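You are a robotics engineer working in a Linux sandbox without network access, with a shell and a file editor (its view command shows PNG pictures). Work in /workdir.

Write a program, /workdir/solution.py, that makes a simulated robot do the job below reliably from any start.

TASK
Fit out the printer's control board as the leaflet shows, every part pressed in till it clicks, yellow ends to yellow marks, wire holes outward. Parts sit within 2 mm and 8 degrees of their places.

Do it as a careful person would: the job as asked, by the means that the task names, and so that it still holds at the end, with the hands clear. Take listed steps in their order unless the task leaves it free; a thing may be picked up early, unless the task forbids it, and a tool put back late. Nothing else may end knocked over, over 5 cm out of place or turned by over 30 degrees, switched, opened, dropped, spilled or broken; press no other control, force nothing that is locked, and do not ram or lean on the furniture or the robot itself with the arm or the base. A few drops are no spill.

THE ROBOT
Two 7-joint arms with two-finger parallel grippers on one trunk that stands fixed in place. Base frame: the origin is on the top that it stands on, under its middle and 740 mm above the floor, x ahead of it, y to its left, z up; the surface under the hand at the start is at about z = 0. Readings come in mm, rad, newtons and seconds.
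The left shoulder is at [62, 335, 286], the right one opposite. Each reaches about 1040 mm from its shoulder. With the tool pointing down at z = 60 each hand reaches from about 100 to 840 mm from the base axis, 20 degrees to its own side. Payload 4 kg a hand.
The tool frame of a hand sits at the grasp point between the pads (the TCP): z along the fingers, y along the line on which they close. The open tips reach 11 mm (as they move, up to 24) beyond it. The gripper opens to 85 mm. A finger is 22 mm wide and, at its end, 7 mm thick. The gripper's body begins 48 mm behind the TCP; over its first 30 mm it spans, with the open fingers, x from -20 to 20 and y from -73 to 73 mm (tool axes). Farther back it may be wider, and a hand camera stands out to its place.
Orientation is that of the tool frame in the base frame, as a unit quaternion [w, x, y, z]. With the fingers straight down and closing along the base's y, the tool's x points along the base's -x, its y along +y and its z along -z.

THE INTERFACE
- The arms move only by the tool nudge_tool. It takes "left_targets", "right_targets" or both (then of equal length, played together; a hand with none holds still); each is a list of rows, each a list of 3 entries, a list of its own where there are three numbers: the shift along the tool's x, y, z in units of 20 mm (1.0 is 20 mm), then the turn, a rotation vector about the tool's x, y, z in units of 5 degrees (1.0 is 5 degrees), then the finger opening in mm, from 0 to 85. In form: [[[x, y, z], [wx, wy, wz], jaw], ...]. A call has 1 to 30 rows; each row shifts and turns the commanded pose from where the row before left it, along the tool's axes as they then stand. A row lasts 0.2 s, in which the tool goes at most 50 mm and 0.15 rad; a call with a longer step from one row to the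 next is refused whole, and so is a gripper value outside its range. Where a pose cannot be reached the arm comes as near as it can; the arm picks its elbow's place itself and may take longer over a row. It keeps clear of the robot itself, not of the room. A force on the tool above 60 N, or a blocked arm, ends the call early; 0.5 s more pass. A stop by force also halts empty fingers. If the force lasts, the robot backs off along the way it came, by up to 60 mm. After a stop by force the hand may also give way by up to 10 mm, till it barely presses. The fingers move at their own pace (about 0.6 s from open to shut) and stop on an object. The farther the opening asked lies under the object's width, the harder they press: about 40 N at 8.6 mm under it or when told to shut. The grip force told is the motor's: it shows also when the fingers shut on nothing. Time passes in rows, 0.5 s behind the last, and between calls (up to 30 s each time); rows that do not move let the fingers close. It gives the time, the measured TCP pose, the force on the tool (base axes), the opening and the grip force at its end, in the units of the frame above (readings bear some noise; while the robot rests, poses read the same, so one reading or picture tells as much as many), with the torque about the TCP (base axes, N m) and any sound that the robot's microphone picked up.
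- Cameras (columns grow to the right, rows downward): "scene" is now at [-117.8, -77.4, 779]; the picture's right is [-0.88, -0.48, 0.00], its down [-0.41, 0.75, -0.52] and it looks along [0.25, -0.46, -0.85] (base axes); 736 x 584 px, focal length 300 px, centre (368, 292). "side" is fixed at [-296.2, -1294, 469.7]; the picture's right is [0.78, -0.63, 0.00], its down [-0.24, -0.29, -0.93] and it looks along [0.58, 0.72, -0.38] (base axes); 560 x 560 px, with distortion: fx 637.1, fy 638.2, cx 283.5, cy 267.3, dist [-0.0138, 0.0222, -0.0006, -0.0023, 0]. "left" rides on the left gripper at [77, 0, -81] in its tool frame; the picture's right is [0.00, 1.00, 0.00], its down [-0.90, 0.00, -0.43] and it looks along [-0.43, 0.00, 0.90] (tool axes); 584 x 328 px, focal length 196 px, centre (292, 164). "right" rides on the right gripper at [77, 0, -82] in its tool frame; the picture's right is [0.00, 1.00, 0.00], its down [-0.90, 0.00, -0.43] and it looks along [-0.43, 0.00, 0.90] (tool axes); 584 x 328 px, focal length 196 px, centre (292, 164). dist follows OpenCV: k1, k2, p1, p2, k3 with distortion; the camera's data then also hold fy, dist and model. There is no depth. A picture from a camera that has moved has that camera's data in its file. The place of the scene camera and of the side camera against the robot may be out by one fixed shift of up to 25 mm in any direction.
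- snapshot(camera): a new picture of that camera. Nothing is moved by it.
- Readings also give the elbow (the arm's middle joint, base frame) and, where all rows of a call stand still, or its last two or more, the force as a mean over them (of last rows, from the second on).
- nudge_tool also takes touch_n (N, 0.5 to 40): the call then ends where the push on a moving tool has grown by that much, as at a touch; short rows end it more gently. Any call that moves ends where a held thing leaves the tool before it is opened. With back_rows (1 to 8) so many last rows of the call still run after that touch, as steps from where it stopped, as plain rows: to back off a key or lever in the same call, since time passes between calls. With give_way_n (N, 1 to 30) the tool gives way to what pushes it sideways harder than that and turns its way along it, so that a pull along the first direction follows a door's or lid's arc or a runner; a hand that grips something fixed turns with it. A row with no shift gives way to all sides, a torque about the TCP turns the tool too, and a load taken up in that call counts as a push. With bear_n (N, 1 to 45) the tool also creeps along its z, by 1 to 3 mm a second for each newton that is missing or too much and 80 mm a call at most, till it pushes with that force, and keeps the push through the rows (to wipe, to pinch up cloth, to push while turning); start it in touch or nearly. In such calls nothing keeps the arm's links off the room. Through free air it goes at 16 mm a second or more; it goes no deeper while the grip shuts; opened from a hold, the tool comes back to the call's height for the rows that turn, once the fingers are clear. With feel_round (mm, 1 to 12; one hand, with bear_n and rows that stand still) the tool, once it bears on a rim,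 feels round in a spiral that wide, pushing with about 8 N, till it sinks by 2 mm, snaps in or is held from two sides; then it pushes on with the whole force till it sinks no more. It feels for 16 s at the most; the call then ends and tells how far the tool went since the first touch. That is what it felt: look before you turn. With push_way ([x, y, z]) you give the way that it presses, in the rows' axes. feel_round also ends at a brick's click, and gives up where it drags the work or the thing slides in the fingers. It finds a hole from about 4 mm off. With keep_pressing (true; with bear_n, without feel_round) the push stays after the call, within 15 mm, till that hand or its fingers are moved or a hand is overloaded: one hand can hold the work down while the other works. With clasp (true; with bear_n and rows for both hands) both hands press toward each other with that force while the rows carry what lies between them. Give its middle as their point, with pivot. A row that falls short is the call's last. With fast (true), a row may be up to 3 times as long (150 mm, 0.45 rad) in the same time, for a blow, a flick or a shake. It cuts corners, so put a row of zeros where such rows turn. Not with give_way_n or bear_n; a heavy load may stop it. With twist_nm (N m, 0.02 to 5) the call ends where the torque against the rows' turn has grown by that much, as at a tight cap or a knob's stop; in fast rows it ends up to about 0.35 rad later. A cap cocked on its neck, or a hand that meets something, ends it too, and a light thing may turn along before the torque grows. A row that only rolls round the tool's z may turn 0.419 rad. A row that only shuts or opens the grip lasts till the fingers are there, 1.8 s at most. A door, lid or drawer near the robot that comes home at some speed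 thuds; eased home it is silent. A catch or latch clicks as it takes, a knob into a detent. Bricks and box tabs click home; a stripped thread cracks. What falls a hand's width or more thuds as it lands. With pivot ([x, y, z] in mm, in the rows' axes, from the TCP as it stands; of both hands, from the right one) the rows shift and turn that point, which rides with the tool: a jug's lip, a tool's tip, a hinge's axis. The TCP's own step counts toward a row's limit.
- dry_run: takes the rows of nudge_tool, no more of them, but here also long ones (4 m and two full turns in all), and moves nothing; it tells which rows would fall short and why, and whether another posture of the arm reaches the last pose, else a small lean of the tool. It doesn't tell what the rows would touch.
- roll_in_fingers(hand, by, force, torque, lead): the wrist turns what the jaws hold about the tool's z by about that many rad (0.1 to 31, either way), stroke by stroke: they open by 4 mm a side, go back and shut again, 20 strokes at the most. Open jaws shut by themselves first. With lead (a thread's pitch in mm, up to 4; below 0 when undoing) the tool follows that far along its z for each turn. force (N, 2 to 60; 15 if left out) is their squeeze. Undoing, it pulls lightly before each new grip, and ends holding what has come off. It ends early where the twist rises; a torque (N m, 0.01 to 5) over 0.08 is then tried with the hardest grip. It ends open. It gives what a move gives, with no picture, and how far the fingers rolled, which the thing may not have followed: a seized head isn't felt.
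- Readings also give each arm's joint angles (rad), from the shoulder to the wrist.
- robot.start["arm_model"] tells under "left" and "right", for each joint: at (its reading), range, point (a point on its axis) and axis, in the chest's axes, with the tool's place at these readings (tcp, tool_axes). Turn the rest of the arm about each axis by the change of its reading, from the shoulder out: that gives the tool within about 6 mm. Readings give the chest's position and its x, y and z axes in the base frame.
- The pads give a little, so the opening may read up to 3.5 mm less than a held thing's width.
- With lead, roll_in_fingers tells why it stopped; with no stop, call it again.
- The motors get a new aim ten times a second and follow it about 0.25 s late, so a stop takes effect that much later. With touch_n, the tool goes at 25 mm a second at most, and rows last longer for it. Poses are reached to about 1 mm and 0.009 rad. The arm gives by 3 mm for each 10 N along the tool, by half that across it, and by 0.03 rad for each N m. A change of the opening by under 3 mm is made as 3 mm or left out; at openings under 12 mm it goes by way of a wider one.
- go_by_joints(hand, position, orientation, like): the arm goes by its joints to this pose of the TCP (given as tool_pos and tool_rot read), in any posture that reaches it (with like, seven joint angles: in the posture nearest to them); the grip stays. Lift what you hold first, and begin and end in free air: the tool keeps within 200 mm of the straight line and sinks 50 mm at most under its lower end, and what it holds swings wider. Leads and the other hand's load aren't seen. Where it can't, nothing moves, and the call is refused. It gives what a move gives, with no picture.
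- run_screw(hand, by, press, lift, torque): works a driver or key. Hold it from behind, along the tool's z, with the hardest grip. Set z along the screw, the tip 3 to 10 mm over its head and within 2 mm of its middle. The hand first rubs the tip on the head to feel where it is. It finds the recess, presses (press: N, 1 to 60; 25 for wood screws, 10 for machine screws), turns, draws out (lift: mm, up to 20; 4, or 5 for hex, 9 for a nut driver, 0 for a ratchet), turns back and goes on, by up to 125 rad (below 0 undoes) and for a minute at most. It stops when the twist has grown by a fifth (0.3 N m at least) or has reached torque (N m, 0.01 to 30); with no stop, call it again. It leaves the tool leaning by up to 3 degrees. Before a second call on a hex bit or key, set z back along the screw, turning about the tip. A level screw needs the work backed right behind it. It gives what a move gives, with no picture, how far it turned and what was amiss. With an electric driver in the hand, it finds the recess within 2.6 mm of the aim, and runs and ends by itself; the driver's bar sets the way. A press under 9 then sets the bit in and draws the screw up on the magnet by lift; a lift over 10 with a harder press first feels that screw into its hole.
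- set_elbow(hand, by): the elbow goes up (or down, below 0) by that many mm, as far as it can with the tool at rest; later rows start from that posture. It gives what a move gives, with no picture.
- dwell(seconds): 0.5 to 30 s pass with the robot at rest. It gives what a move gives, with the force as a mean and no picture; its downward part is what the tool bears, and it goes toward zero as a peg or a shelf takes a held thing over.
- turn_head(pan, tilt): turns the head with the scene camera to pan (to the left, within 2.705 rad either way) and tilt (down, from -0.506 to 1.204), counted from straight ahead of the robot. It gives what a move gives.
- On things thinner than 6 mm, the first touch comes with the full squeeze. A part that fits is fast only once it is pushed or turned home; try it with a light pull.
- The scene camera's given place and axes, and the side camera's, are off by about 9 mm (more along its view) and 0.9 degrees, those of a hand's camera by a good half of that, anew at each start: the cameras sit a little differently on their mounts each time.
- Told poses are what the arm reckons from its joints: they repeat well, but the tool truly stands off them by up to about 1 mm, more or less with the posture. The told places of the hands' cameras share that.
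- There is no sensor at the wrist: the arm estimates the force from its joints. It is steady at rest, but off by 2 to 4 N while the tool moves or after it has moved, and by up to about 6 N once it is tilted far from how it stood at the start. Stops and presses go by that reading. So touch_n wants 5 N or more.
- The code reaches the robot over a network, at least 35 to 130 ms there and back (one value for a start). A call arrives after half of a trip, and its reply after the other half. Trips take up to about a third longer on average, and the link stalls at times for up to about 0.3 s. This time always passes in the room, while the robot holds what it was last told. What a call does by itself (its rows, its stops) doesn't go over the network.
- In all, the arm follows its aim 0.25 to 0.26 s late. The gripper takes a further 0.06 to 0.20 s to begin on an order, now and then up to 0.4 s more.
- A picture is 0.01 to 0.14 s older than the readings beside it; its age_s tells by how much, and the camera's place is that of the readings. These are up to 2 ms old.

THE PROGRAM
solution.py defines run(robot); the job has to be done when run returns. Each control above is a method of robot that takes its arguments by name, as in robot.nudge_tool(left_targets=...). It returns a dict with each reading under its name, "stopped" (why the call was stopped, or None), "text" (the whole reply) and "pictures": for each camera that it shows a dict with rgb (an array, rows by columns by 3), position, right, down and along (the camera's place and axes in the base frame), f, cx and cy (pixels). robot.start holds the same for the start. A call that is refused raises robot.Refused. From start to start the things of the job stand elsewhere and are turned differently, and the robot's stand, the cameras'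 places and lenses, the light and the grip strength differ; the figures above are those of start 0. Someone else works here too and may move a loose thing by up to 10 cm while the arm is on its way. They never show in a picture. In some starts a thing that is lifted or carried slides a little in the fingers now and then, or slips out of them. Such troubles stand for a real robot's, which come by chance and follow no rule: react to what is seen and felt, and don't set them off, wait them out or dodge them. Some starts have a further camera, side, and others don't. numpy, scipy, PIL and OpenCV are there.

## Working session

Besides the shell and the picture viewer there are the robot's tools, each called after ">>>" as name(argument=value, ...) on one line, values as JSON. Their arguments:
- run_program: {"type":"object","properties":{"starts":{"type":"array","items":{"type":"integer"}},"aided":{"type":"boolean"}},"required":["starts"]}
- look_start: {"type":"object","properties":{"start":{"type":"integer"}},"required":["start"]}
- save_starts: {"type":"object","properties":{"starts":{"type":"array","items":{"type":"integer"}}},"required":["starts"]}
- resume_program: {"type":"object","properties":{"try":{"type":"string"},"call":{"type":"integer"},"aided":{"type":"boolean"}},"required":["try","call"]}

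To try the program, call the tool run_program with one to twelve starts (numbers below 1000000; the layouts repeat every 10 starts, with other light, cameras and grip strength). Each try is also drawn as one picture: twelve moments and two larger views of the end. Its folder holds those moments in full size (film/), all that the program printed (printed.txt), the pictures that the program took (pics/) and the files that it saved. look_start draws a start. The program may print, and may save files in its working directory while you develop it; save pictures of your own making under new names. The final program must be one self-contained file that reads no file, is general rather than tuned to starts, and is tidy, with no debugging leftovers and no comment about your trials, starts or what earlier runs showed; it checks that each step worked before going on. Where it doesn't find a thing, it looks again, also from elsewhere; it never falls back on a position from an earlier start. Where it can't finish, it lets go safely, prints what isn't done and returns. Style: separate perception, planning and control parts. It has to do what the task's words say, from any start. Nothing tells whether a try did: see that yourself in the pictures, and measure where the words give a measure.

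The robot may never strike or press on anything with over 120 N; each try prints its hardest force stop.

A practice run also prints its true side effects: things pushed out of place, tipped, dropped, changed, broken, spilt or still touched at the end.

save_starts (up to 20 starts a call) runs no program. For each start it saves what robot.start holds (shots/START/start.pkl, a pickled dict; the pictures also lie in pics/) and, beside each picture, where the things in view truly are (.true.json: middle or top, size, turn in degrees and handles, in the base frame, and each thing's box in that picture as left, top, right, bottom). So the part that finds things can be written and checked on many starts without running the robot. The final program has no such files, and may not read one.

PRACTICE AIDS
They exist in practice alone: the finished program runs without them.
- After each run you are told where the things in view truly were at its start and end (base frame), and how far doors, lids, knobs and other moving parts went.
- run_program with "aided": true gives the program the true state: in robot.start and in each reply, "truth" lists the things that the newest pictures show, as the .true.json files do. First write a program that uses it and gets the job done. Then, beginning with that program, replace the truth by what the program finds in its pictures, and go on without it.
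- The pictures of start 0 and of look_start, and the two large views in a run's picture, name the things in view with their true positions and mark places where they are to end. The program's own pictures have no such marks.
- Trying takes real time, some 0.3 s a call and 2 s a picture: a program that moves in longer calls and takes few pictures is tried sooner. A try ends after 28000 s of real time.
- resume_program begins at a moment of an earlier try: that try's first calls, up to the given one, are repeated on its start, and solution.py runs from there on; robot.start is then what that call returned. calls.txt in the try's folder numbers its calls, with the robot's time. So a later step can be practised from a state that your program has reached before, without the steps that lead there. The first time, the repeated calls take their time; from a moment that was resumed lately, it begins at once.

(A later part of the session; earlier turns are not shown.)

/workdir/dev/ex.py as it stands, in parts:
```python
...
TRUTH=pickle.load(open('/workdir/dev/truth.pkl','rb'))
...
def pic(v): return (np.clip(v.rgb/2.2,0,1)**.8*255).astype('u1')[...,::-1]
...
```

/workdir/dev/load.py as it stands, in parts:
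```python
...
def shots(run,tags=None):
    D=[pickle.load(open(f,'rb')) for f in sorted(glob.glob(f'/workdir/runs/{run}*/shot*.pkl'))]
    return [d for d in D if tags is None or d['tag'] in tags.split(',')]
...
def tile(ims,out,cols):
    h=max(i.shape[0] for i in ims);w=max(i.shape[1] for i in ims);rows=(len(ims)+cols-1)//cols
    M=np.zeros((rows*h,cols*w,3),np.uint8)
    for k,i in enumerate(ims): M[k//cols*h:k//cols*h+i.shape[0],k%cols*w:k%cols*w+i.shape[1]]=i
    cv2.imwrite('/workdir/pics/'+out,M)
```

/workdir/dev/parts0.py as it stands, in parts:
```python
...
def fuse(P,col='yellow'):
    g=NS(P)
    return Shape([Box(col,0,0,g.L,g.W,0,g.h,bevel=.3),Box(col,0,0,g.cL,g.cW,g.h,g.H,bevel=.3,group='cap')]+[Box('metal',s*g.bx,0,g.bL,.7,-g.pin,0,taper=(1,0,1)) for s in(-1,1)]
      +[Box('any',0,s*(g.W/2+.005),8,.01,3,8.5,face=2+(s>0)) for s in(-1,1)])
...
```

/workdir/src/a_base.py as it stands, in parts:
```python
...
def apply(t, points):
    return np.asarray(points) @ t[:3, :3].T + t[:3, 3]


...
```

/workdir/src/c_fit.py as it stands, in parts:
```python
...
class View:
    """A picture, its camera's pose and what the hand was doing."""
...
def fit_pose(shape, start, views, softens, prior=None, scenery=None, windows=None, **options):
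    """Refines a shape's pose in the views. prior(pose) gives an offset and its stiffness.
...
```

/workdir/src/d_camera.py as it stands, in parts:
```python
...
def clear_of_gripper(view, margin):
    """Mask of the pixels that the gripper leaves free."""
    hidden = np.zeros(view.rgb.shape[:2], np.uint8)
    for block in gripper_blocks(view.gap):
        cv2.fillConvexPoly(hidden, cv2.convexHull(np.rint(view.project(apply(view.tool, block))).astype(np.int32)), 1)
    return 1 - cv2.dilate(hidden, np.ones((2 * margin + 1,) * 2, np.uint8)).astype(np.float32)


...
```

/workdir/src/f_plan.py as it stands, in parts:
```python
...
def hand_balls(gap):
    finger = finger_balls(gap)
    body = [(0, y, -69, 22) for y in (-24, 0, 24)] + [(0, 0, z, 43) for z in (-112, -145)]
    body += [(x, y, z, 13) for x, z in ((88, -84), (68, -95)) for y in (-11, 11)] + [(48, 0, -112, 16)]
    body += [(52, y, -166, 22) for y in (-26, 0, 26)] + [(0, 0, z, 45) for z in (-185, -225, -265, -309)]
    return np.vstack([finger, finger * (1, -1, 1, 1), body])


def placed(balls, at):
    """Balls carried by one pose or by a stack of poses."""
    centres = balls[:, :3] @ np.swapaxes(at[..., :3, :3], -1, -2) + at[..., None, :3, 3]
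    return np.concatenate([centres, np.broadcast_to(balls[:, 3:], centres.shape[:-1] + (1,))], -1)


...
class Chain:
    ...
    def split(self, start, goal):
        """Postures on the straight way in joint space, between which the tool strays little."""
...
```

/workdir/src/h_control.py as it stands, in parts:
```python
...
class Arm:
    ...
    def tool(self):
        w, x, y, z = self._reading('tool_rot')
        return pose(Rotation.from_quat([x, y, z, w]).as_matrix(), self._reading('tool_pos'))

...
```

```bash
cd /workdir; grep -v '^\.$' runs/015*/printed.txt | cut -c1-200 | head -150
```

```text
located [1556, 2339, 2404, 2745] [ 333.87 -113.41    6.37] [   6.99 -136.24 -112.02]
extr grasp 0 6.956070147274685 [2.24 4.  ] 69.15363568577642 32.0 cam z 121.05392959592851
hover fix [ 0.03  0.03 -0.  ]
at grasp pos [329.2 -86.3  19.9] F [-3.1 -2.4 -0.5] M [-0.2  -0.3   0.56] gap 24.5 0.1 None []
[ 0.05  0.14 -0.19]
closed pos [329.2 -86.3  19.8] F [-2.9 -2.4 -0.5] M [-0.19 -0.28  0.54] gap 3.1 0.0 None []
down pos [ 395.4 -582.8   36.4] F [-0.5 -1.   0.1] M [-0.09 -0.1   0.03] gap 3.1 0.0 None []
located [2251, 2296, 2298, 2441] [ 396.09 -603.53    5.42] [ 102.06 -133.02   -7.34]
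extr grasp 2 12.228896123957496 [2.29 2.19] 10.793571882723324 59.98206552566762 cam z 98.26159926333881
hover fix [0.34 0.13 0.01]
at grasp pos [ 390.3 -599.4   29.4] F [-1.5 -0.2  1. ] M [ 0.04 -0.2   0.02] gap 32.9 0.0 None []
[-0.13 -0.41 -0.22]
closed pos [ 390.1 -599.    29.8] F [-1.   0.   1.5] M [ 0.03 -0.11 -0.02] gap 9.4 0.0 None []
down pos [  92.1 -659.3   23. ] F [0.1 0.4 1.1] M [-0.14 -0.35  0.19] gap 9.4 0.1 None []
located [2070, 2214, 2312, 2313] [  82.27 -649.66   -4.69] [-139.13   77.07    0.06]
no move extr
located [1063, 1063, 2568, 2568] [ 181.1  -901.82    2.45] [   0.81 -125.59 -128.92]
fuse grasp 0 4.3930645954882275 [1.86 2.29] 64.50285567093046 23.999999999999975 cam z 125.7700661970774
hover fix [ 0.   -0.88 -0.07]
at grasp pos [ 183.1 -881.    23.3] F [-1.8  1.6  6.6] M [ 0.56 -0.26  0.43] gap 30.4 0.2 None []
[2.08 2.11 2.17]
closed pos [ 182.9 -882.1   23.8] F [-1.3  0.6  7.1] M [ 0.61 -0.24  0.23] gap 19.2 36.1 None []
board [ 0.16 -0.35  0.14 -0.13 -0.05 -0.02]
board [ 0.28 -0.34  0.09 -0.16  0.01 -0.02]
fuse probe (0, 0) [-0.12  0.4 ] -> [-0.4  -0.44 -1.79] F [-0.4 -1.4  6.9]  
fuse probe (0.8, 0) [0.38 0.4 ] -> [ 0.55  0.58 -1.73] F [1.1 0.1 8.9]  
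fuse probe (-0.8, 0) [-0.81  0.01] -> [-0.75  0.19 -1.32] F [-2.4 -0.8  9.8]  
fuse probe (0, 0.8) [-0.27  1.09] -> [-0.57  0.89 -1.82] F [-0.2 -1.4  9.5]  
fuse probe (0, -0.8) [ 0.43 -0.91] -> [ 0.45 -0.54 -1.77] F [-0.1 -1.2  5.8]  
fuse probe (1.6, 0) [ 0.97 -0.13] -> [ 0.73 -0.35 -1.68] F [1.2 1.7 9.3]  
fuse probe (-1.6, 0) [-2.3  -0.88] -> [-2.59 -0.18 -0.46] F [ 0.2 -1.3 12.9]  
fuse probe (0, 1.6) [-0.05  1.02] -> [-0.19  0.49 -2.12] F [0.  0.7 7.8]  
fuse probe (0, -1.6) [ 0.37 -1.81] -> [ 0.13 -1.23 -0.68] F [-1.4 -1.4  8.3]  
fuse push 0 [-0.79  0.28  6.33  0.22 -0.01  0.06] F [-0.8  0.1  1. ] 
fuse push 1 [-0.61 -0.12  5.33  0.22  0.11 -0.13] F [-0.7 -0.7  2.7] 
fuse push 2 [-0.51 -0.1   4.9   0.04 -0.03 -0.02] F [-0.3 -0.1  5.5] 
fuse push 3 [-0.45  0.06  4.52 -0.04  0.05 -0.04] F [-0.3 -0.9  8.7] 
fuse push 4 [-0.25  0.09  4.18 -0.2   0.05 -0.04] F [-0.6 -0.2 11.4] 
fuse push 5 [-0.15  0.19  2.98 -0.2   0.05 -0.04] F [-1.4 -0.9 11. ] 
fuse push 6 [-0.09  0.15  2.11 -0.28  0.13 -0.05] F [-1.8 -0.3 14.4] 
fuse push 7 [-0.17 -0.15 -0.98 -0.04 -0.11 -0.  ] F [-3.7 -0.9 12.7] {'heard': 'snap'}
0.576, 0.002, 2.255, -0.368, 0.712, -0.251]
right_elbow: [181.9, -524.1, 639.0]
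right joints allow a turn about the tool's z of: [4.014, -5.411]
chest position: [0.1, 0.1, 285.7]
chest axes: [[1.0, 0.0, 0.0001], [0.0, 1.0, -0.0002], [-0.0001, 0.0002, 1.0]]
head pan, tilt: [-1.072, 1.019]
heard: snap
located [1777, 2790, 3146, 3548] [  46.14 -509.76    1.86] [  14.7    14.05 -128.56]
radio grasp 1 1.2602537387672466 [2.24 4.  ] 20.121113845553133 3.99999999999995 cam z 131.73123186651355
hover fix [-1.12 -0.76  0.11]
at grasp pos [  41.2 -517.5   30. ] F [-0.2  0.9  0.6] M [-0.1   0.11 -0.11] gap 28.0 0.1 None []
[-0.   -0.22 -0.16]
closed pos [  41.2 -518.    30.9] F [-1.   0.4  0.5] M [-0.01  0.02 -0.18] gap 24.8 39.9 None []
board [ 0.11 -0.58  0.13 -0.18 -0.08 -0.01]
board [ 0.3  -0.2   0.02 -0.08 -0.03 -0.01]
radio probe (0, 0) [-0.11  0.41] -> [ 0.45 -0.68 -3.57] F [0.9 0.1 1.2]  
radio probe (0.8, 0) [ 0.81 -0.04] -> [ 0.47 -0.49 -4.08] F [ 0.2 -1.7  1.4]  
radio probe (-0.8, 0) [-0.82  0.26] -> [-0.83 -0.69 -4.28] F [-0.3 -1.2  2.4]  
radio probe (0, 0.8) [0.28 0.56] -> [ 0.27  0.21 -2.68] F [-0.1 -1.2  2.1]  
radio probe (0, -0.8) [-0.15 -1.04] -> [-0.55 -0.53 -4.07] F [2.3 1.1 1.3]  
radio probe (1.6, 0) [1.35 0.16] -> [ 1.45 -0.03 -4.07] F [-0.6  0.4  0. ]  
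radio probe (-1.6, 0) [-1.4   0.39] -> [-1.14 -0.53 -3.59] F [ 0.  -2.7  1.9]  
radio probe (0, 1.6) [0.69 0.79] -> [ 0.32  0.93 -2.49] F [0.2 0.  5.8]  
radio probe (0, -1.6) [-0.57 -1.31] -> [-0.24 -1.67 -2.67] F [-0.4  2.5  5.7]  
radio push 0 [-0.6  -0.13  4.92 -0.15 -0.24 -0.29] F [ 0.   0.4 -0.4] 
radio push 1 [-0.7   0.17  4.12 -0.15 -0.24 -0.29] F [0.9 1.6 0.6] 
radio push 2 [-0.1  -0.43  2.82 -0.16 -0.24 -0.41] F [-1.2  0.9  0.2] 
radio push 3 [ 0.1  -0.63  1.41 -0.15 -0.24 -0.29] F [-0.6  1.1  2.2] 
radio push 4 [ 0.2  -0.63  1.01 -0.15 -0.24 -0.29] F [-0.2  1.5  4.1] 
radio push 5 [ 0.2  -0.79  0.21 -0.27 -0.24 -0.4 ] F [-0.5  1.9  7.2] 
radio push 6 [ 0.26 -0.65 -0.69 -0.39 -0.35 -0.4 ] F [-0.4  1.1  9.1] 
radio push 7 [ 0.26 -0.62 -0.99 -0.15 -0.35 -0.29] F [ 0.8  3.3 10.5] 
radio push 8 [-0.21 -0.58 -1.58 -0.28 -0.24 -0.52] F [-1.5  2.3 12.8] 
radio push 9 [-0.24 -0.48 -1.69 -0.28 -0.35 -0.52] F [-1.8  2.7 15.7] 
radio push 10 [ 0.49 -0.52 -3.39 -0.16 -0.24 -0.52] F [-0.6  3.3 15.8] 
radio push 11 [ 0.95 -0.44 -4.49 -0.39 -0.35 -0.4 ] F [ 1.1  2.8 16.5] 
radio push 12 [ 0.79 -0.44 -5.88 -0.39 -0.24 -0.4 ] F [ 1.5  3.8 17.9] {'heard': 'snap'}
, 0.464, 0.077, 2.32, 0.056, 0.401, -2.363]
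right_elbow: [192.9, -464.2, 661.9]
right joints allow a turn about the tool's z of: [2.094, -6.283]
chest position: [0.1, 0.2, 285.7]
chest axes: [[1.0, 0.0, 0.0001], [0.0, 1.0, -0.0003], [-0.0001, 0.0003, 1.0]]
head pan, tilt: [-1.072, 1.019]
heard: snap
bridge grasp 1 7.301250740101944 [4.   2.19] 26.773686077301445 64.0 cam z 84.67415417940468
hover fix [1.11 0.36 0.03]
at grasp pos [ 374.6 -904.6   45. ] F [-2.  -0.7  0. ] M [ 0.12 -0.07  0.06] gap 24.1 0.0 None []
[-0.06 -0.47 -0.98]
closed pos [ 374.7 -904.6   46.2] F [-1.7 -0.5  0.2] M [ 0.08 -0.03 -0.01] gap 11.9 35.2 None []
down pos [ 317.3 -738.4   23.1] F [-2.2 -1.   3.3] M [0.25 0.14 0.24] gap 11.9 34.7 None []
bridge grasp 0 0.8355988743254903 [4. 4.] 8.510545521396708 3.99999999999995 cam z 128.33526705146699
hover fix [-5.07  1.26 -1.73]
at grasp pos [ 332.7 -819.9   47.9] F [ 0.7 -0.5  1.4] M [-0.11  0.07  0.14] gap 44.4 0.2 None []
[ 0.71  0.75 -0.46]
closed pos [ 331.8 -820.6   48. ] F [ 1.1 -0.1  1.6] M [-0.14  0.13  0.17] gap 22.4 0.0 None []
board [ 0.21 -0.24  0.17 -0.21  0.05  0.05]
board [ 0.53 -0.38  0.09 -0.24  0.11  0.04]
bridge probe (0, 0) [0.07 0.31] -> [-0.24  0.29 -4.32] F [ 0.1 -0.1 -0.4]  
bridge probe (0.8, 0) [ 0.6 -0.1] -> [ 0.57 -0.1  -4.32] F [1.6 1.4 2. ]  
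bridge probe (-0.8, 0) [-0.69  0.6 ] -> [-0.43  0.7  -4.02] F [-0.2  0.1  1.1]  
bridge probe (0, 0.8) [0.23 0.58] -> [ 0.12  1.16 -3.52] F [ 1.  -0.1  1.2]  
bridge probe (0, -0.8) [0.21 0.35] -> [ 0.1  -0.08 -3.72] F [0.7 0.7 0.5]  
bridge probe (1.6, 0) [ 1.39 -0.07] -> [ 1.85 -0.03 -4.42] F [-0.6 -0.4  1.4]  
bridge probe (-1.6, 0) [-0.97  0.02] -> [-1.56 -0.38 -3.91] F [ 0.7 -0.2 -0.6]  
bridge probe (0, 1.6) [-0.29  1.26] -> [-0.1   1.64 -4.12] F [ 0.2 -0.4  0.7]  
bridge probe (0, -1.6) [-0.51 -1.03] -> [ 0.15 -1.62 -4.01] F [-0.6  1.3  0. ]  
bridge push 0 [ 0.51 -0.6   8.49 -0.23  0.06 -0.11] F [ 1.2 -0.9  1. ] 
bridge push 1 [ 0.73 -0.98  6.79 -0.31  0.14 -0.11] F [ 1.  -0.8  1.5] 
bridge push 2 [ 0.3  -0.81  5.29 -0.23  0.06 -0.11] F [ 1.3 -1.3  0.5] 
bridge push 3 [ 0.3  -0.82  4.19 -0.23  0.06 -0.11] F [ 0.6 -1.   1.6] 
bridge push 4 [ 0.49 -1.23  2.09 -0.23  0.06 -0.11] F [ 1.5 -0.3  1.1] 
bridge push 5 [ 0.69 -1.33  0.89 -0.23  0.06 -0.11] F [ 1.4 -0.6  1.3] 
bridge push 6 [ 0.42 -0.31 -0.61 -0.31  0.14 -0.11] F [ 1.2 -0.6  1.2] 
bridge push 7 [ 0.81 -1.02 -2.31 -0.31  0.14 -0.11] F [ 0.5 -1.2  0.9] 
bridge push 8 [ 0.78 -0.65 -3.71 -0.23  0.06 -0.11] F [ 0.6 -1.6  0.4] 
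bridge push 9 [ 0.78 -0.76 -4.91 -0.23  0.06 -0.11] F [ 0.4 -1.7  0.4] 
bridge push 10 [ 0.38 -0.46 -6.11 -0.23  0.06 -0.11] F [ 0.3 -1.6  1.2] 
bridge push 11 [ 0.5  -1.14 -8.11 -0.31  0.14 -0.11] F [ 0.6 -2.1  0.5] 
bridge push 12 [ 0.47 -0.67 -9.61 -0.23  0.06 -0.11] F [-0.5 -2.3  0.6] 
bridge push 13 [  0.27  -0.68 -10.61  -0.23   0.06  -0.11] F [ 0.3 -1.9  0.2] 
```

```bash
cd /workdir; cat dev/vs.py; python3 dev/vs.py 015 extr,extr_hover,extr_at,extr_lift e1.png 3 0.8 2>&1 | tail -3; python3 - <<'EOF'
import glob,pickle
print([ (f[-7:-4],pickle.load(open(f,'rb'))[0]) for f in sorted(glob.glob('/workdir/runs/015*/v*.pkl'))])
EOF
```

```text
# vs.py run tags out cols scale [x0 y0 x1 y1]
from ex import *
run,tags,out,cols,sc=sys.argv[1:6];c=list(map(int,sys.argv[6:10]));ims=[]
for i,v in enumerate(views(run,None if tags=='all' else tags)):
    im=pic(v)
    if c: im=im[c[1]:c[3],c[0]:c[2]]
    im=cv2.resize(im,None,fx=float(sc),fy=float(sc),interpolation=cv2.INTER_CUBIC);cv2.putText(im,f'{i} {v.tag}',(3,14),0,.5,(0,255,255),1);ims.append(im)
tile(ims,out,int(cols))
[('001', 'extr'), ('002', 'extr'), ('003', 'extr'), ('004', 'extr_hover'), ('005', 'extr_at'), ('006', 'extr_lift'), ('007', 'extr_down'), ('008', 'extr'), ('009', 'extr'), ('010', 'extr'), ('011', 'extr_hover'), ('012', 'extr_at'), ('013', 'extr_lift'), ('014', 'extr_down'), ('015', 'extr'), ('016', 'extr'), ('017', 'extr'), ('018', 'fuse'), ('019', 'fuse'), ('020', 'fuse'), ('021', 'fuse_hover'), ('022', 'fuse_at'), ('023', 'fuse_lift'), ('024', 'fuse_above'), ('025', 'fuse_near'), ('026', 'fuse_near2'), ('027', 'fuse_in'), ('028', 'fuse_done'), ('029', 'radio'), ('030', 'radio'), ('031', 'radio'), ('032', 'radio_hover'), ('033', 'radio_at'), ('034', 'radio_lift'), ('035', 'radio_above'), ('036', 'radio_near'),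 ('037', 'radio_near2'), ('038', 'radio_in'), ('039', 'radio_done'), ('040', 'bridge'), ('041', 'bridge'), ('042', 'bridge'), ('043', 'bridge_hover'), ('044', 'bridge_at'), ('045', 'bridge_lift'), ('046', 'bridge_down'), ('047', 'bridge'), ('048', 'bridge'), ('049', 'bridge'), ('050', 'bridge_hover'), ('051', 'bridge_at'), ('052', 'bridge_lift'), ('053', 'bridge_above'), ('054', 'bridge_near'), ('055', 'bridge_near2'), ('056', 'bridge_in'), ('057', 'bridge_done')]
```

```bash
cd /workdir; cat > dev/vi.py <<'EOF'
# vi.py run idx,idx,... out cols scale [x0 y0 x1 y1]   (file numbers)
from ex import *
run,idx,out,cols,sc=sys.argv[1:6];c=list(map(int,sys.argv[6:10]));ims=[]
for i in idx.split(','):
    tag,d=pickle.load(open(glob.glob(f'/workdir/runs/{run}*/v{int(i):03d}.pkl')[0],'rb'));d['rgb']=d['rgb'].astype('f');im=pic(View(**d))
    if c: im=im[c[1]:c[3],c[0]:c[2]]
    im=cv2.resize(im,None,fx=float(sc),fy=float(sc),interpolation=cv2.INTER_CUBIC);cv2.putText(im,f'{i} {tag}',(3,14),0,.5,(0,255,255),1);ims.append(im)
tile(ims,out,int(cols))
EOF
python3 dev/vi.py 015 4,5,6,22,23,25,32,33,34 e1.png 3 2 192 110 392 260;  python3 dev/vi.py 015 44,45,46,47,51,52 e2.png 3 0.75
```

```text
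(no output)
```

View /workdir/pics/e1.png

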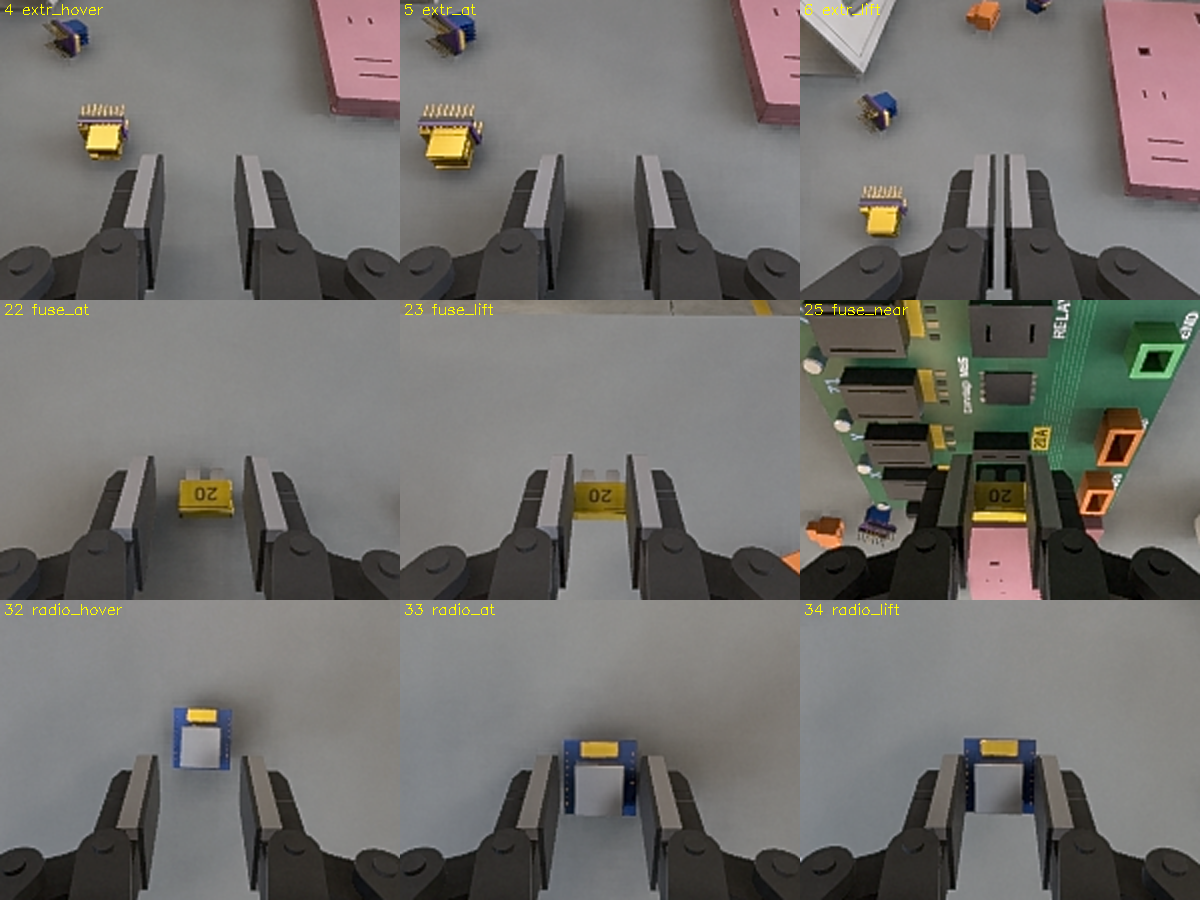

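View /workdir/pics/e2.png

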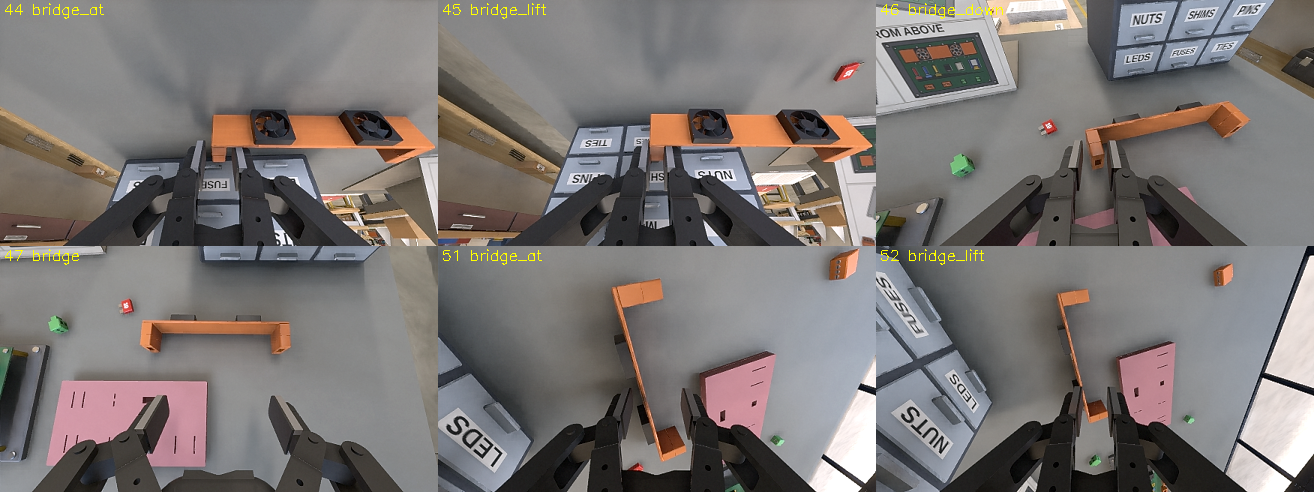

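```bash
cd /workdir; grep -n "" runs/015*/mycalls.txt | awk '/183.1 -881/{f=NR} {a[NR]=$0} END{for(i=f-4;i<f+5;i++)print a[i]}' | cut -c1-200; python3 dev/vi.py 015 29,30,31,36,38,39,27,28 e1.png 4 2.5 222 100 362 240
```

```text
93:go_by_joints right 0.8s t=204.4 [  35.1 -907.7  160.7] q [-1.32  0.7  -0.16  1.97 -1.44 -0.93 -0.42] F [-0.6 -0.7  1.4] gap 30.4 None {'like': array([-1.37,  0.7 , -0.23,  1.96, -1.44, -0.97, -0.4 
94:go_by_joints right 2.6s t=208.2 [ 180.5 -858.7  112.3] q [-1.12  0.87  0.02  2.42 -0.4  -1.25 -0.09] F [-2.5 -3.7 -0.4] gap 30.4 None {'like': array([-1.13,  0.87,  0.  ,  2.42, -0.4 , -1.26, -0.07
95:nudge_tool right 0.7s t=209.1 [ 180.9 -859.1   42.4] q [-1.11  1.11  0.03  2.36 -0.38 -1.42 -0.17] F [-1.8 -2.6  1. ] gap 30.4 None {}
96:nudge_tool right 0.6s t=209.9 [ 179.3 -874.2   28. ] q [-1.13  1.14  0.03  2.3  -0.38 -1.39 -0.15] F [-2.8 -0.9 -0.2] gap 30.4 None {}
97:nudge_tool right 0.8s t=210.9 [ 183.1 -881.    23.3] q [-1.13  1.13  0.04  2.27 -0.36 -1.34 -0.14] F [-1.8  1.6  6.6] gap 30.4 None {}
98:nudge_tool right 1.5s t=212.3 [ 182.9 -882.1   23.8] q [-1.13  1.13  0.04  2.27 -0.36 -1.34 -0.14] F [-1.3  0.6  7.1] gap 19.2 None {}
99:nudge_tool right 1.7s t=213.8 [ 182.4 -882.3   82.4] q [-1.13  0.96  0.04  2.33 -0.37 -1.26 -0.1 ] F [-1.3 -1.1 -1.6] gap 19.2 None {}
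100:nudge_tool right 1.0s t=214.8 [ 182.7 -882.6  122.1] q [-1.12  0.83  0.05  2.35 -0.38 -1.15 -0.06] F [-1.  -2.6 -0.7] gap 19.2 None {}
101:go_by_joints right 1.9s t=216.5 [ 368.5 -766.8  196.7] q [-1.17  0.52 -0.3   2.43 -0.16 -0.87  0.03] F [-1.8 -3.1 -0.4] gap 19.2 None {'like': array([-1.18,  0.52, -0.3 ,  2.43, -0.15, -0.87,  0.0
```

View /workdir/pics/e1.png

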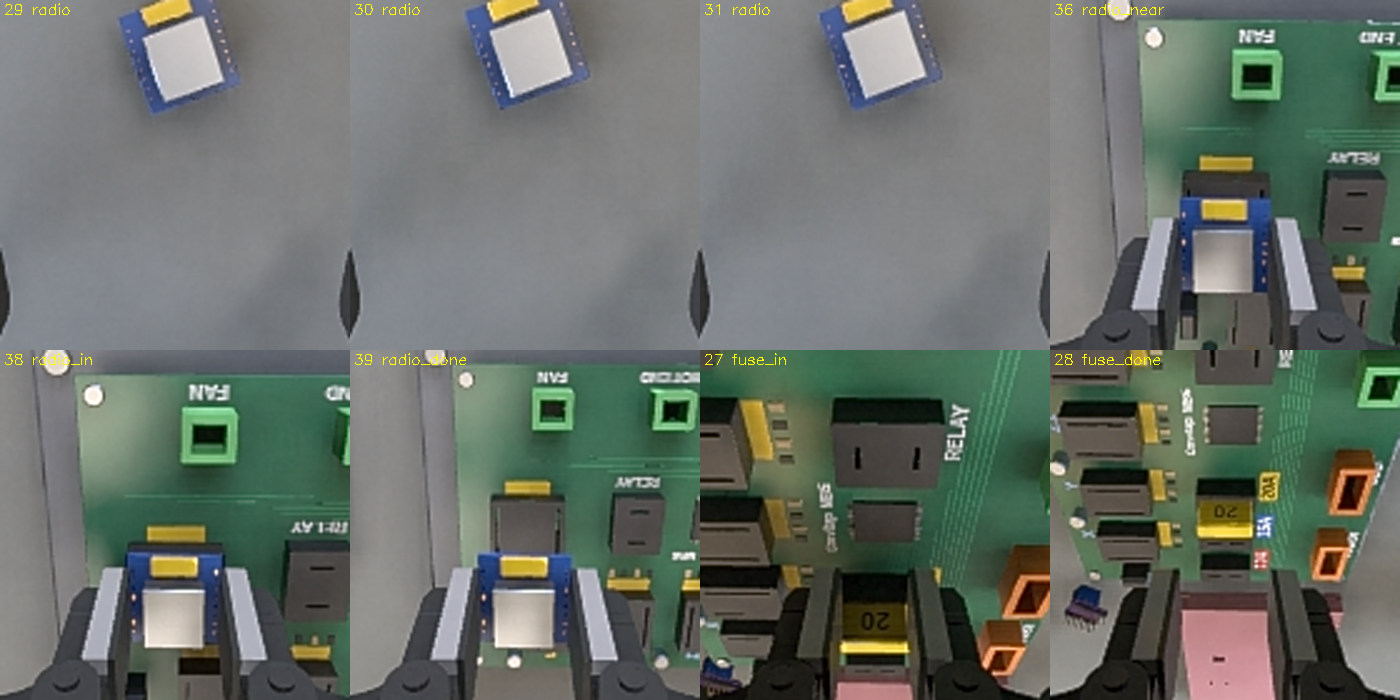

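```bash
cd /workdir/dev; cat > t1.py <<'EOF'
from ex import *
def V(run,i):
    tag,d=pickle.load(open(glob.glob(f'/workdir/runs/{run}*/v{int(i):03d}.pkl')[0],'rb'));d['rgb']=d['rgb'].astype('f');v=View(**d);v.tag=tag;v.free=clear_of_gripper(v,3);return v
if __name__=='__main__':
  for i in(5,12,22,44):
    v=V('015',i);b=placed(hand_balls(v.gap),v.tool);h=b[:,2]-b[:,3];k=np.argsort(h)[:3];print(v.tag,v.tool[:3].round(2).tolist(),h[k],hand_balls(v.gap)[k].round(1).tolist())
  held,goal,P,B=pickle.load(open(glob.glob('/workdir/runs/015*/fuse.pkl')[0],'rb'));print(P,held)
  for i in(18,19,20,21,22):
    v=V('015',i);T,info,c=fit_pose(FUSE_20.shape,P,[v],[1,0]);print(i,apply(T,FUSE_20.middle),v.camera[:3,3],T[2,:3])
EOF
python3 t1.py
```

```text
extr_at [[0.03, -0.99, 0.1, 328.92], [-0.36, -0.1, -0.93, -86.16], [0.93, -0.01, -0.36, 19.83]] [0.72 0.77 1.  ] [[-11.0, 19.2, 24.1, 0.0], [-11.0, 13.0, 24.1, 0.0], [-11.0, -13.0, 24.1, 0.0]]
extr_at [[-0.96, 0.24, 0.11, 390.51], [0.22, 0.96, -0.15, -599.17], [-0.14, -0.12, -0.98, 29.36]] [1.92 2.45 2.66] [[11.0, 23.4, 23.5, 0.0], [7.3, 23.4, 23.5, 0.0], [11.0, 17.2, 23.5, 0.0]]
fuse_at [[0.0, -1.0, 0.01, 183.29], [-0.44, -0.01, -0.9, -881.15], [0.9, -0.0, -0.44, 23.36]] [2.89 2.91 3.02] [[-11.0, 22.2, 23.7, 0.0], [-11.0, 16.0, 23.7, 0.0], [-11.0, -16.0, 23.7, 0.0]]
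bridge_at [[-0.88, 0.08, 0.46, 374.71], [0.07, 1.0, -0.04, -904.42], [-0.46, -0.0, -0.89, 44.94]] [18.42 18.43 18.45] [[11.0, 19.0, 24.1, 0.0], [11.0, 12.8, 24.1, 0.0], [11.0, -12.8, 24.1, 0.0]]
[[  -1.     -0.01   -0.01  181.12]
 [  -0.01   -0.03    1.   -905.06]
 [  -0.01    1.      0.03    2.37]
 [   0.      0.      0.      1.  ]] [[-0.    0.91 -0.42 -7.85]
 [ 1.    0.   -0.01  0.04]
 [-0.01 -0.42 -0.91 31.55]
 [ 0.    0.    0.    1.  ]]
18 [ 181.45 -901.35    1.31] [ 128.08 -932.26  106.37] [-0.01  1.    0.03]
19 [ 180.5  -901.28    0.91] [ 233.32 -932.23  105.34] [0.01 1.   0.07]
20 [ 181.2  -902.76    1.25] [ 181.18 -841.46  105.82] [-0.01  1.   -0.01]
21 [ 181.21 -903.82    0.55] [ 179.71 -812.78  151.7 ] [-0.    1.   -0.01]
22 [ 181.36 -903.03    2.09] [ 182.42 -837.06  133.79] [-0.02  1.    0.04]
```

```bash
cd /workdir/dev; cat > t2.py <<'EOF'
from ex import *
D=shots('005_start5','sur')
for d in D: print(d['hand'],np.round(d['position']),np.round(d['along'],2),np.round(d['down'],2))
tile([d['rgb'][...,::-1] for d in D],'s5.png',2)
for s in range(10):
    print(s,[(t['name'],t['centre'],t['size'],t['yaw']) for t in TRUTH[s] if t['name'] in('thing','leaflet')])
EOF
python3 t2.py
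```

```text
right [ 231. -759.  330.] [-0.  0. -1.] [0. 1. 0.]
right [ 261. -540.  328.] [-0.  0. -1.] [-0.  1.  0.]
right [ 230. -680.  330.] [ 0.  0. -1.] [ 0. -1. -0.]
left [ 230. -299.  330.] [ 0. -0. -1.] [ 0.  1. -0.]
left [230. -78. 329.] [-0.   -0.01 -1.  ] [-0.    1.   -0.01]
left [259. -39. 331.] [ 0.01 -0.   -1.  ] [ 0.01 -1.    0.  ]
0 [('leaflet', [549.0, -432.0, 133.0], [420.0, 193.0, 265.0], -87.0)]
1 [('leaflet', [504.0, -510.0, 133.0], [420.0, 193.0, 265.0], -95.0), ('thing', [505.0, -70.0, 83.0], [249.0, 170.0, 165.0], 90.0)]
2 [('leaflet', [555.0, -186.0, 133.0], [420.0, 193.0, 265.0], -100.0)]
3 [('thing', [524.0, -620.0, 83.0], [249.0, 170.0, 165.0], 90.0), ('thing', [555.0, 280.0, 83.0], [249.0, 170.0, 165.0], 90.0), ('leaflet', [538.0, -89.0, 133.0], [420.0, 193.0, 265.0], -85.0)]
4 [('thing', [525.0, -620.0, 83.0], [249.0, 170.0, 165.0], 90.0), ('leaflet', [498.0, -106.0, 133.0], [420.0, 193.0, 265.0], -91.0)]
5 [('leaflet', [485.0, -506.0, 133.0], [420.0, 193.0, 265.0], -91.0), ('thing', [505.0, -70.0, 83.0], [249.0, 170.0, 165.0], 90.0), ('leaflet', [469.0, 390.0, 133.0], [420.0, 193.0, 265.0], -90.0)]
6 [('leaflet', [500.0, -431.0, 133.0], [420.0, 193.0, 265.0], -93.0), ('thing', [505.0, -70.0, 83.0], [249.0, 170.0, 165.0], 90.0)]
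7 [('thing', [525.0, -620.0, 83.0], [249.0, 170.0, 165.0], 90.0), ('leaflet', [549.0, -145.0, 133.0], [420.0, 193.0, 265.0], -96.0)]
8 [('thing', [524.0, -620.0, 83.0], [249.0, 170.0, 165.0], 90.0), ('leaflet', [549.0, -237.0, 133.0], [420.0, 193.0, 265.0], -89.0)]
9 [('thing', [525.0, -620.0, 83.0], [249.0, 170.0, 165.0], 90.0), ('leaflet', [541.0, -163.0, 133.0], [420.0, 193.0, 265.0], -94.0)]
```

View /workdir/pics/s5.png

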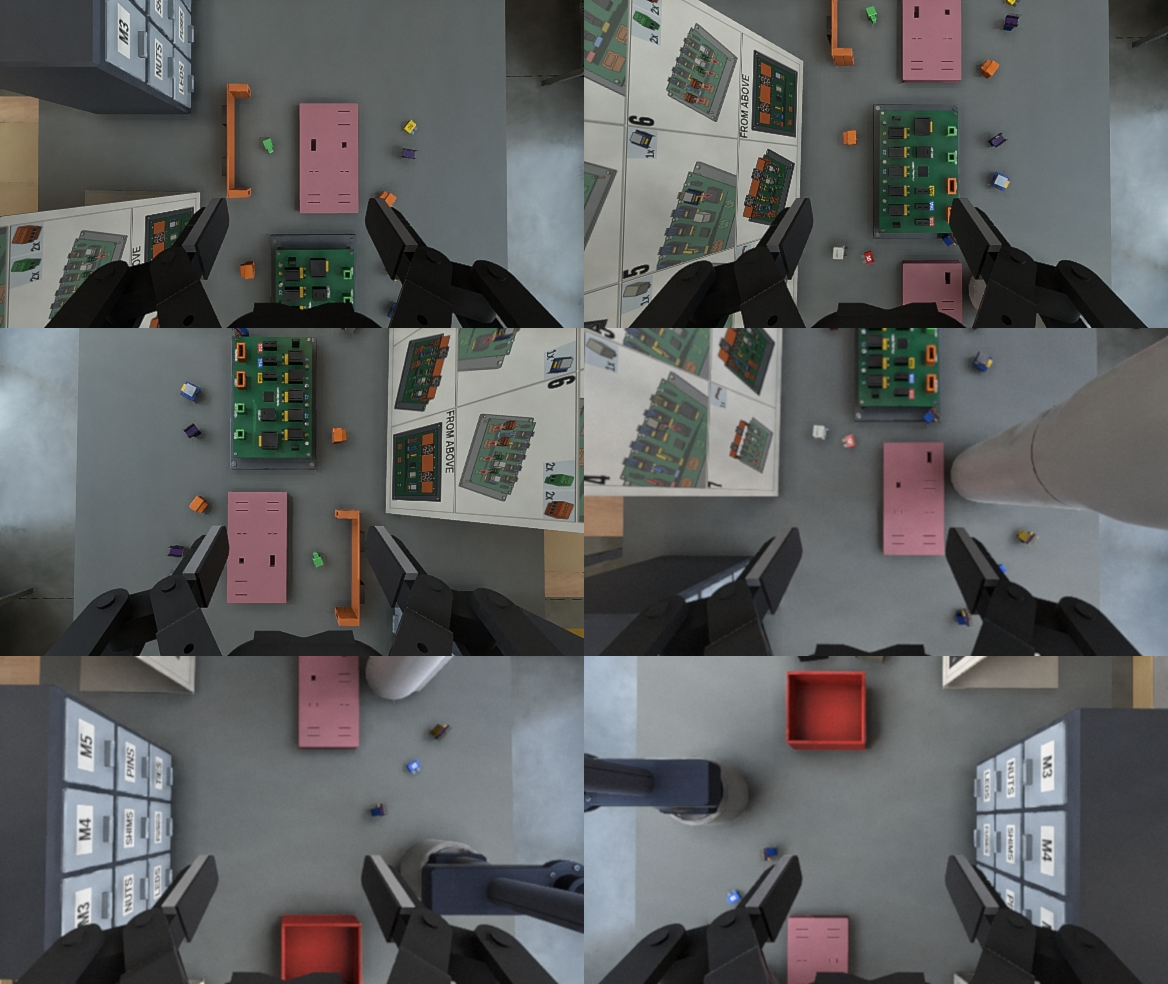

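```bash
cd /workdir; for d in runs/005_start* runs/015_start0; do echo $d $(ls -lt --time-style=+%T $d/*.pkl | awk '{print $6}' | sed -n '1p;$p' | tr '\n' ' ') $(ls -l --time-style=+%T $d/film.png | awk '{print $6}'); done; awk '{t=$3; sub("s","",t); s[$1]+=t; n[$1]++} END{for(k in s) print k,n[k],s[k]}' runs/015_start0/mycalls.txt; cd dev; python3 - <<'EOF'
from ex import *
for s in range(20):
    st=pickle.load(open(f'/workdir/shots/{s}/start.pkl','rb'));print(s,st['left_tool_pos'],st['right_tool_pos'],st['head pan, tilt'],list(st['pictures']))
EOF
```

```text
runs/005_start0 02:50:53 02:50:24 00:00:00
runs/005_start1 02:50:43 02:50:07 00:00:00
runs/005_start2 02:50:54 02:50:24 00:00:00
runs/005_start3 02:50:56 02:50:23 00:00:00
runs/005_start4 02:50:40 02:50:06 00:00:00
runs/005_start5 02:50:55 02:50:21 00:00:00
runs/005_start6 02:51:07 02:50:36 00:00:00
runs/005_start7 02:50:42 02:50:08 00:00:00
runs/005_start8 02:50:44 02:50:08 00:00:00
runs/005_start9 02:51:07 02:50:38 00:00:00
runs/015_start0 03:57:57 03:48:52 00:00:00
go_by_joints 75 191.9
nudge_tool 313 313.6
0 [459.7, -18.2, 359.2] [206.4, -781.7, 272.3] [-1.072, 1.019] ['scene', 'right', 'left', 'side']
1 [543.5, -0.0, 326.4] [62.5, -676.6, 316.1] [-0.787, 1.025] ['scene', 'right', 'left', 'side']
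2 [375.9, -19.1, 265.0] [439.5, -611.3, 277.6] [-0.414, 1.101] ['scene', 'right', 'left', 'side']
3 [536.9, -83.8, 286.7] [401.3, -486.9, 326.0] [-0.438, 1.175] ['scene', 'right', 'left', 'side']
4 [373.5, -43.4, 262.4] [395.9, -586.5, 359.1] [-0.412, 1.187] ['scene', 'right', 'left', 'side']
5 [372.6, -49.0, 259.1] [63.6, -676.5, 340.3] [-1.176, 1.114] ['scene', 'right', 'left', 'side']
6 [369.4, -70.9, 359.3] [62.2, -676.5, 327.3] [-0.955, 0.909] ['scene', 'right', 'left', 'side']
7 [459.8, -11.5, 359.2] [419.3, -466.2, 316.2] [-0.654, 1.154] ['scene', 'right', 'left', 'side']
8 [459.9, -19.2, 359.4] [488.5, -555.2, 300.7] [-0.557, 1.098] ['scene', 'right', 'left', 'side']
9 [543.0, 30.0, 327.4] [437.0, -322.9, 277.3] [-0.363, 1.072] ['scene', 'right', 'left', 'side']
10 [372.2, -55.4, 264.9] [168.1, -662.9, 326.4] [-0.723, 0.969] ['scene', 'right', 'left', 'side']
11 [540.5, -56.2, 312.7] [64.7, -801.0, 283.0] [-0.995, 0.977] ['scene', 'right', 'left', 'side']
12 [541.9, -38.4, 321.6] [208.1, -781.0, 288.4] [-0.478, 1.19] ['scene', 'right', 'left', 'side']
13 [537.2, -80.2, 315.6] [346.3, -522.6, 353.4] [-0.375, 1.154] ['scene', 'right', 'left', 'side']
14 [374.9, -37.3, 256.1] [397.3, -484.7, 327.3] [-0.297, 1.201] ['scene', 'right', 'left', 'side']
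15 [538.0, -74.9, 297.6] [62.1, -676.5, 356.6] [-1.028, 1.065] ['scene', 'right', 'left', 'side']
16 [371.7, -58.3, 335.9] [62.3, -677.0, 318.0] [-1.059, 0.812] ['scene', 'right', 'left', 'side']
17 [538.9, -71.3, 311.9] [458.8, -544.8, 343.6] [-0.541, 1.157] ['scene', 'right', 'left', 'side']
18 [459.8, -22.8, 359.8] [345.5, -302.8, 357.8] [-0.164, 1.1] ['scene', 'right', 'left', 'side']
19 [368.6, 71.8, 348.2] [404.0, -364.0, 283.6] [-0.314, 1.201] ['scene', 'right', 'left', 'side']
```

```bash
cd /workdir/dev; cat he0.py; python3 - <<'EOF'
from ex import *
for s in range(20):
    st=pickle.load(open(f'/workdir/shots/{s}/start.pkl','rb'))
    print(s,[(h,round(st['pictures'][h]['f'],1),st['pictures'][h]['rgb'].shape[:2],st['pictures'][h]['cx'],st['pictures'][h]['cy'],'dist' in st['pictures'][h]) for h in HANDS])
print(list(st['pictures']['left']),[k for k in st])
for s in (0,5):
  for d in shots(f'005_start{s}'): print(d['tag'],d['hand'],np.round(d['position']),np.round(d['along'],2))
EOF
ls ../runs/015_start0 | grep -v pkl; ls ../runs/015_start0/pics | head -4; head -3 ../runs/015_start0/calls.txt | cut -c1-300
```

```text
from load import *
from scipy.optimize import least_squares
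P,T=pickle.load(open('board.pkl','rb'))
x=np.load('x0.npy');corr=twist(np.r_[x[:3],x[3:6]/200])
D=shots('004','board,near,low')+shots('007','board')+shots('005_start0','board')
M=[inverse(told(d)@corr)@t for d,t in zip(D,T)]
def res(x):
    o=[]
    for d,m in zip(D,M):
        m=m.copy();m[:3,3]*=x[12]
        B=told(d)@twist(x[:6])@m
        o.append(np.r_[B[:3,3]-x[6:9],untwist(B@twist(np.r_[0,0,0,-x[9:12]]))[3:]*150])
    return np.ravel(o)
r=least_squares(res,np.r_[np.zeros(6),245,-480,25,0,0,0,1])
print(r.x*np.r_[1,1,1,57,57,57,1,1,1,57,57,57,29]);print(r.fun.reshape(-1,6))
np.save('corr0r.npy',twist(r.x[:6]))
0 [('left', 196.1, (328, 584), 292.0, 164.0, False), ('right', 196.1, (328, 584), 292.0, 164.0, False)]
1 [('left', 196.1, (328, 584), 292.0, 164.0, False), ('right', 196.1, (328, 584), 292.0, 164.0, False)]
2 [('left', 196.1, (328, 584), 292.0, 164.0, False), ('right', 196.1, (328, 584), 292.0, 164.0, False)]
3 [('left', 196.1, (328, 584), 292.0, 164.0, False), ('right', 196.1, (328, 584), 292.0, 164.0, False)]
4 [('left', 196.1, (328, 584), 292.0, 164.0, False), ('right', 196.1, (328, 584), 292.0, 164.0, False)]
5 [('left', 196.1, (328, 584), 292.0, 164.0, False), ('right', 196.1, (328, 584), 292.0, 164.0, False)]
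6 [('left', 196.1, (328, 584), 292.0, 164.0, False), ('right', 196.1, (328, 584), 292.0, 164.0, False)]
7 [('left', 196.1, (328, 584), 292.0, 164.0, False), ('right', 196.1, (328, 584), 292.0, 164.0, False)]
8 [('left', 196.1, (328, 584), 292.0, 164.0, False), ('right', 196.1, (328, 584), 292.0, 164.0, False)]
9 [('left', 196.1, (328, 584), 292.0, 164.0, False), ('right', 196.1, (328, 584), 292.0, 164.0, False)]
10 [('left', 196.1, (328, 584), 292.0, 164.0, False), ('right', 196.1, (328, 584), 292.0, 164.0, False)]
11 [('left', 196.1, (328, 584), 292.0, 164.0, False), ('right', 196.1, (328, 584), 292.0, 164.0, False)]
12 [('left', 196.1, (328, 584), 292.0, 164.0, False), ('right', 196.1, (328, 584), 292.0, 164.0, False)]
13 [('left', 196.1, (328, 584), 292.0, 164.0, False), ('right', 196.1, (328, 584), 292.0, 164.0, False)]
14 [('left', 196.1, (328, 584), 292.0, 164.0, False), ('right', 196.1, (328, 584), 292.0, 164.0, False)]
15 [('left', 196.1, (328, 584), 292.0, 164.0, False), ('right', 196.1, (328, 584), 292.0, 164.0, False)]
16 [('left', 196.1, (328, 584), 292.0, 164.0, False), ('right', 196.1, (328, 584), 292.0, 164.0, False)]
17 [('left', 196.1, (328, 584), 292.0, 164.0, False), ('right', 196.1, (328, 584), 292.0, 164.0, False)]
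18 [('left', 196.1, (328, 584), 292.0, 164.0, False), ('right', 196.1, (328, 584), 292.0, 164.0, False)]
19 [('left', 196.1, (328, 584), 292.0, 164.0, False), ('right', 196.1, (328, 584), 292.0, 164.0, False)]
['position', 'right', 'down', 'along', 'f', 'cx', 'cy', 'age_s', 'rgb'] ['stopped', 'text', 't', 'left_tool_pos', 'left_tool_rot', 'left_wrist_force', 'left_moment', 'left_finger_gap', 'left_grip_force', 'left_joint angles', 'left_elbow', 'right_tool_pos', 'right_tool_rot', 'right_wrist_force', 'right_moment', 'right_finger_gap', 'right_grip_force', 'right_joint angles', 'right_elbow', 'chest position', 'chest axes', 'head pan, tilt', 'pictures', 'arm_model']
sur right [ 230. -759.  330.] [ 0. -0. -1.]
sur right [ 260. -540.  330.] [ 0. -0. -1.]
sur right [ 230. -679.  329.] [ 0.01 -0.   -1.  ]
sur left [ 230. -299.  330.] [-0.  0. -1.]
sur left [230. -81. 330.] [ 0. -0. -1.]
sur left [260. -40. 330.] [-0.01  0.   -1.  ]
board right [ 265. -508.  169.] [-0. -0. -1.]
leaf right [ 331. -506.  260.] [ 0.51 -0.01 -0.86]
sur right [ 231. -759.  330.] [-0.  0. -1.]
sur right [ 261. -540.  328.] [-0.  0. -1.]
sur right [ 230. -680.  330.] [ 0.  0. -1.]
sur left [ 230. -299.  330.] [ 0. -0. -1.]
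sur left [230. -78. 329.] [-0.   -0.01 -1.  ]
sur left [259. -39. 331.] [ 0.01 -0.   -1.  ]
board right [ 231. -535.  170.] [-0.  0. -1.]
leaf right [ 330. -537.  260.] [ 0.51 -0.   -0.86]
calls.txt
film
film.png
mycalls.txt
pics
printed.txt
solution.py
000_left.json
000_left.png
000_right.json
000_right.png
1 4.5 s go_by_joints
2 5.2 s nudge_tool
3 6.4 s nudge_tool
```

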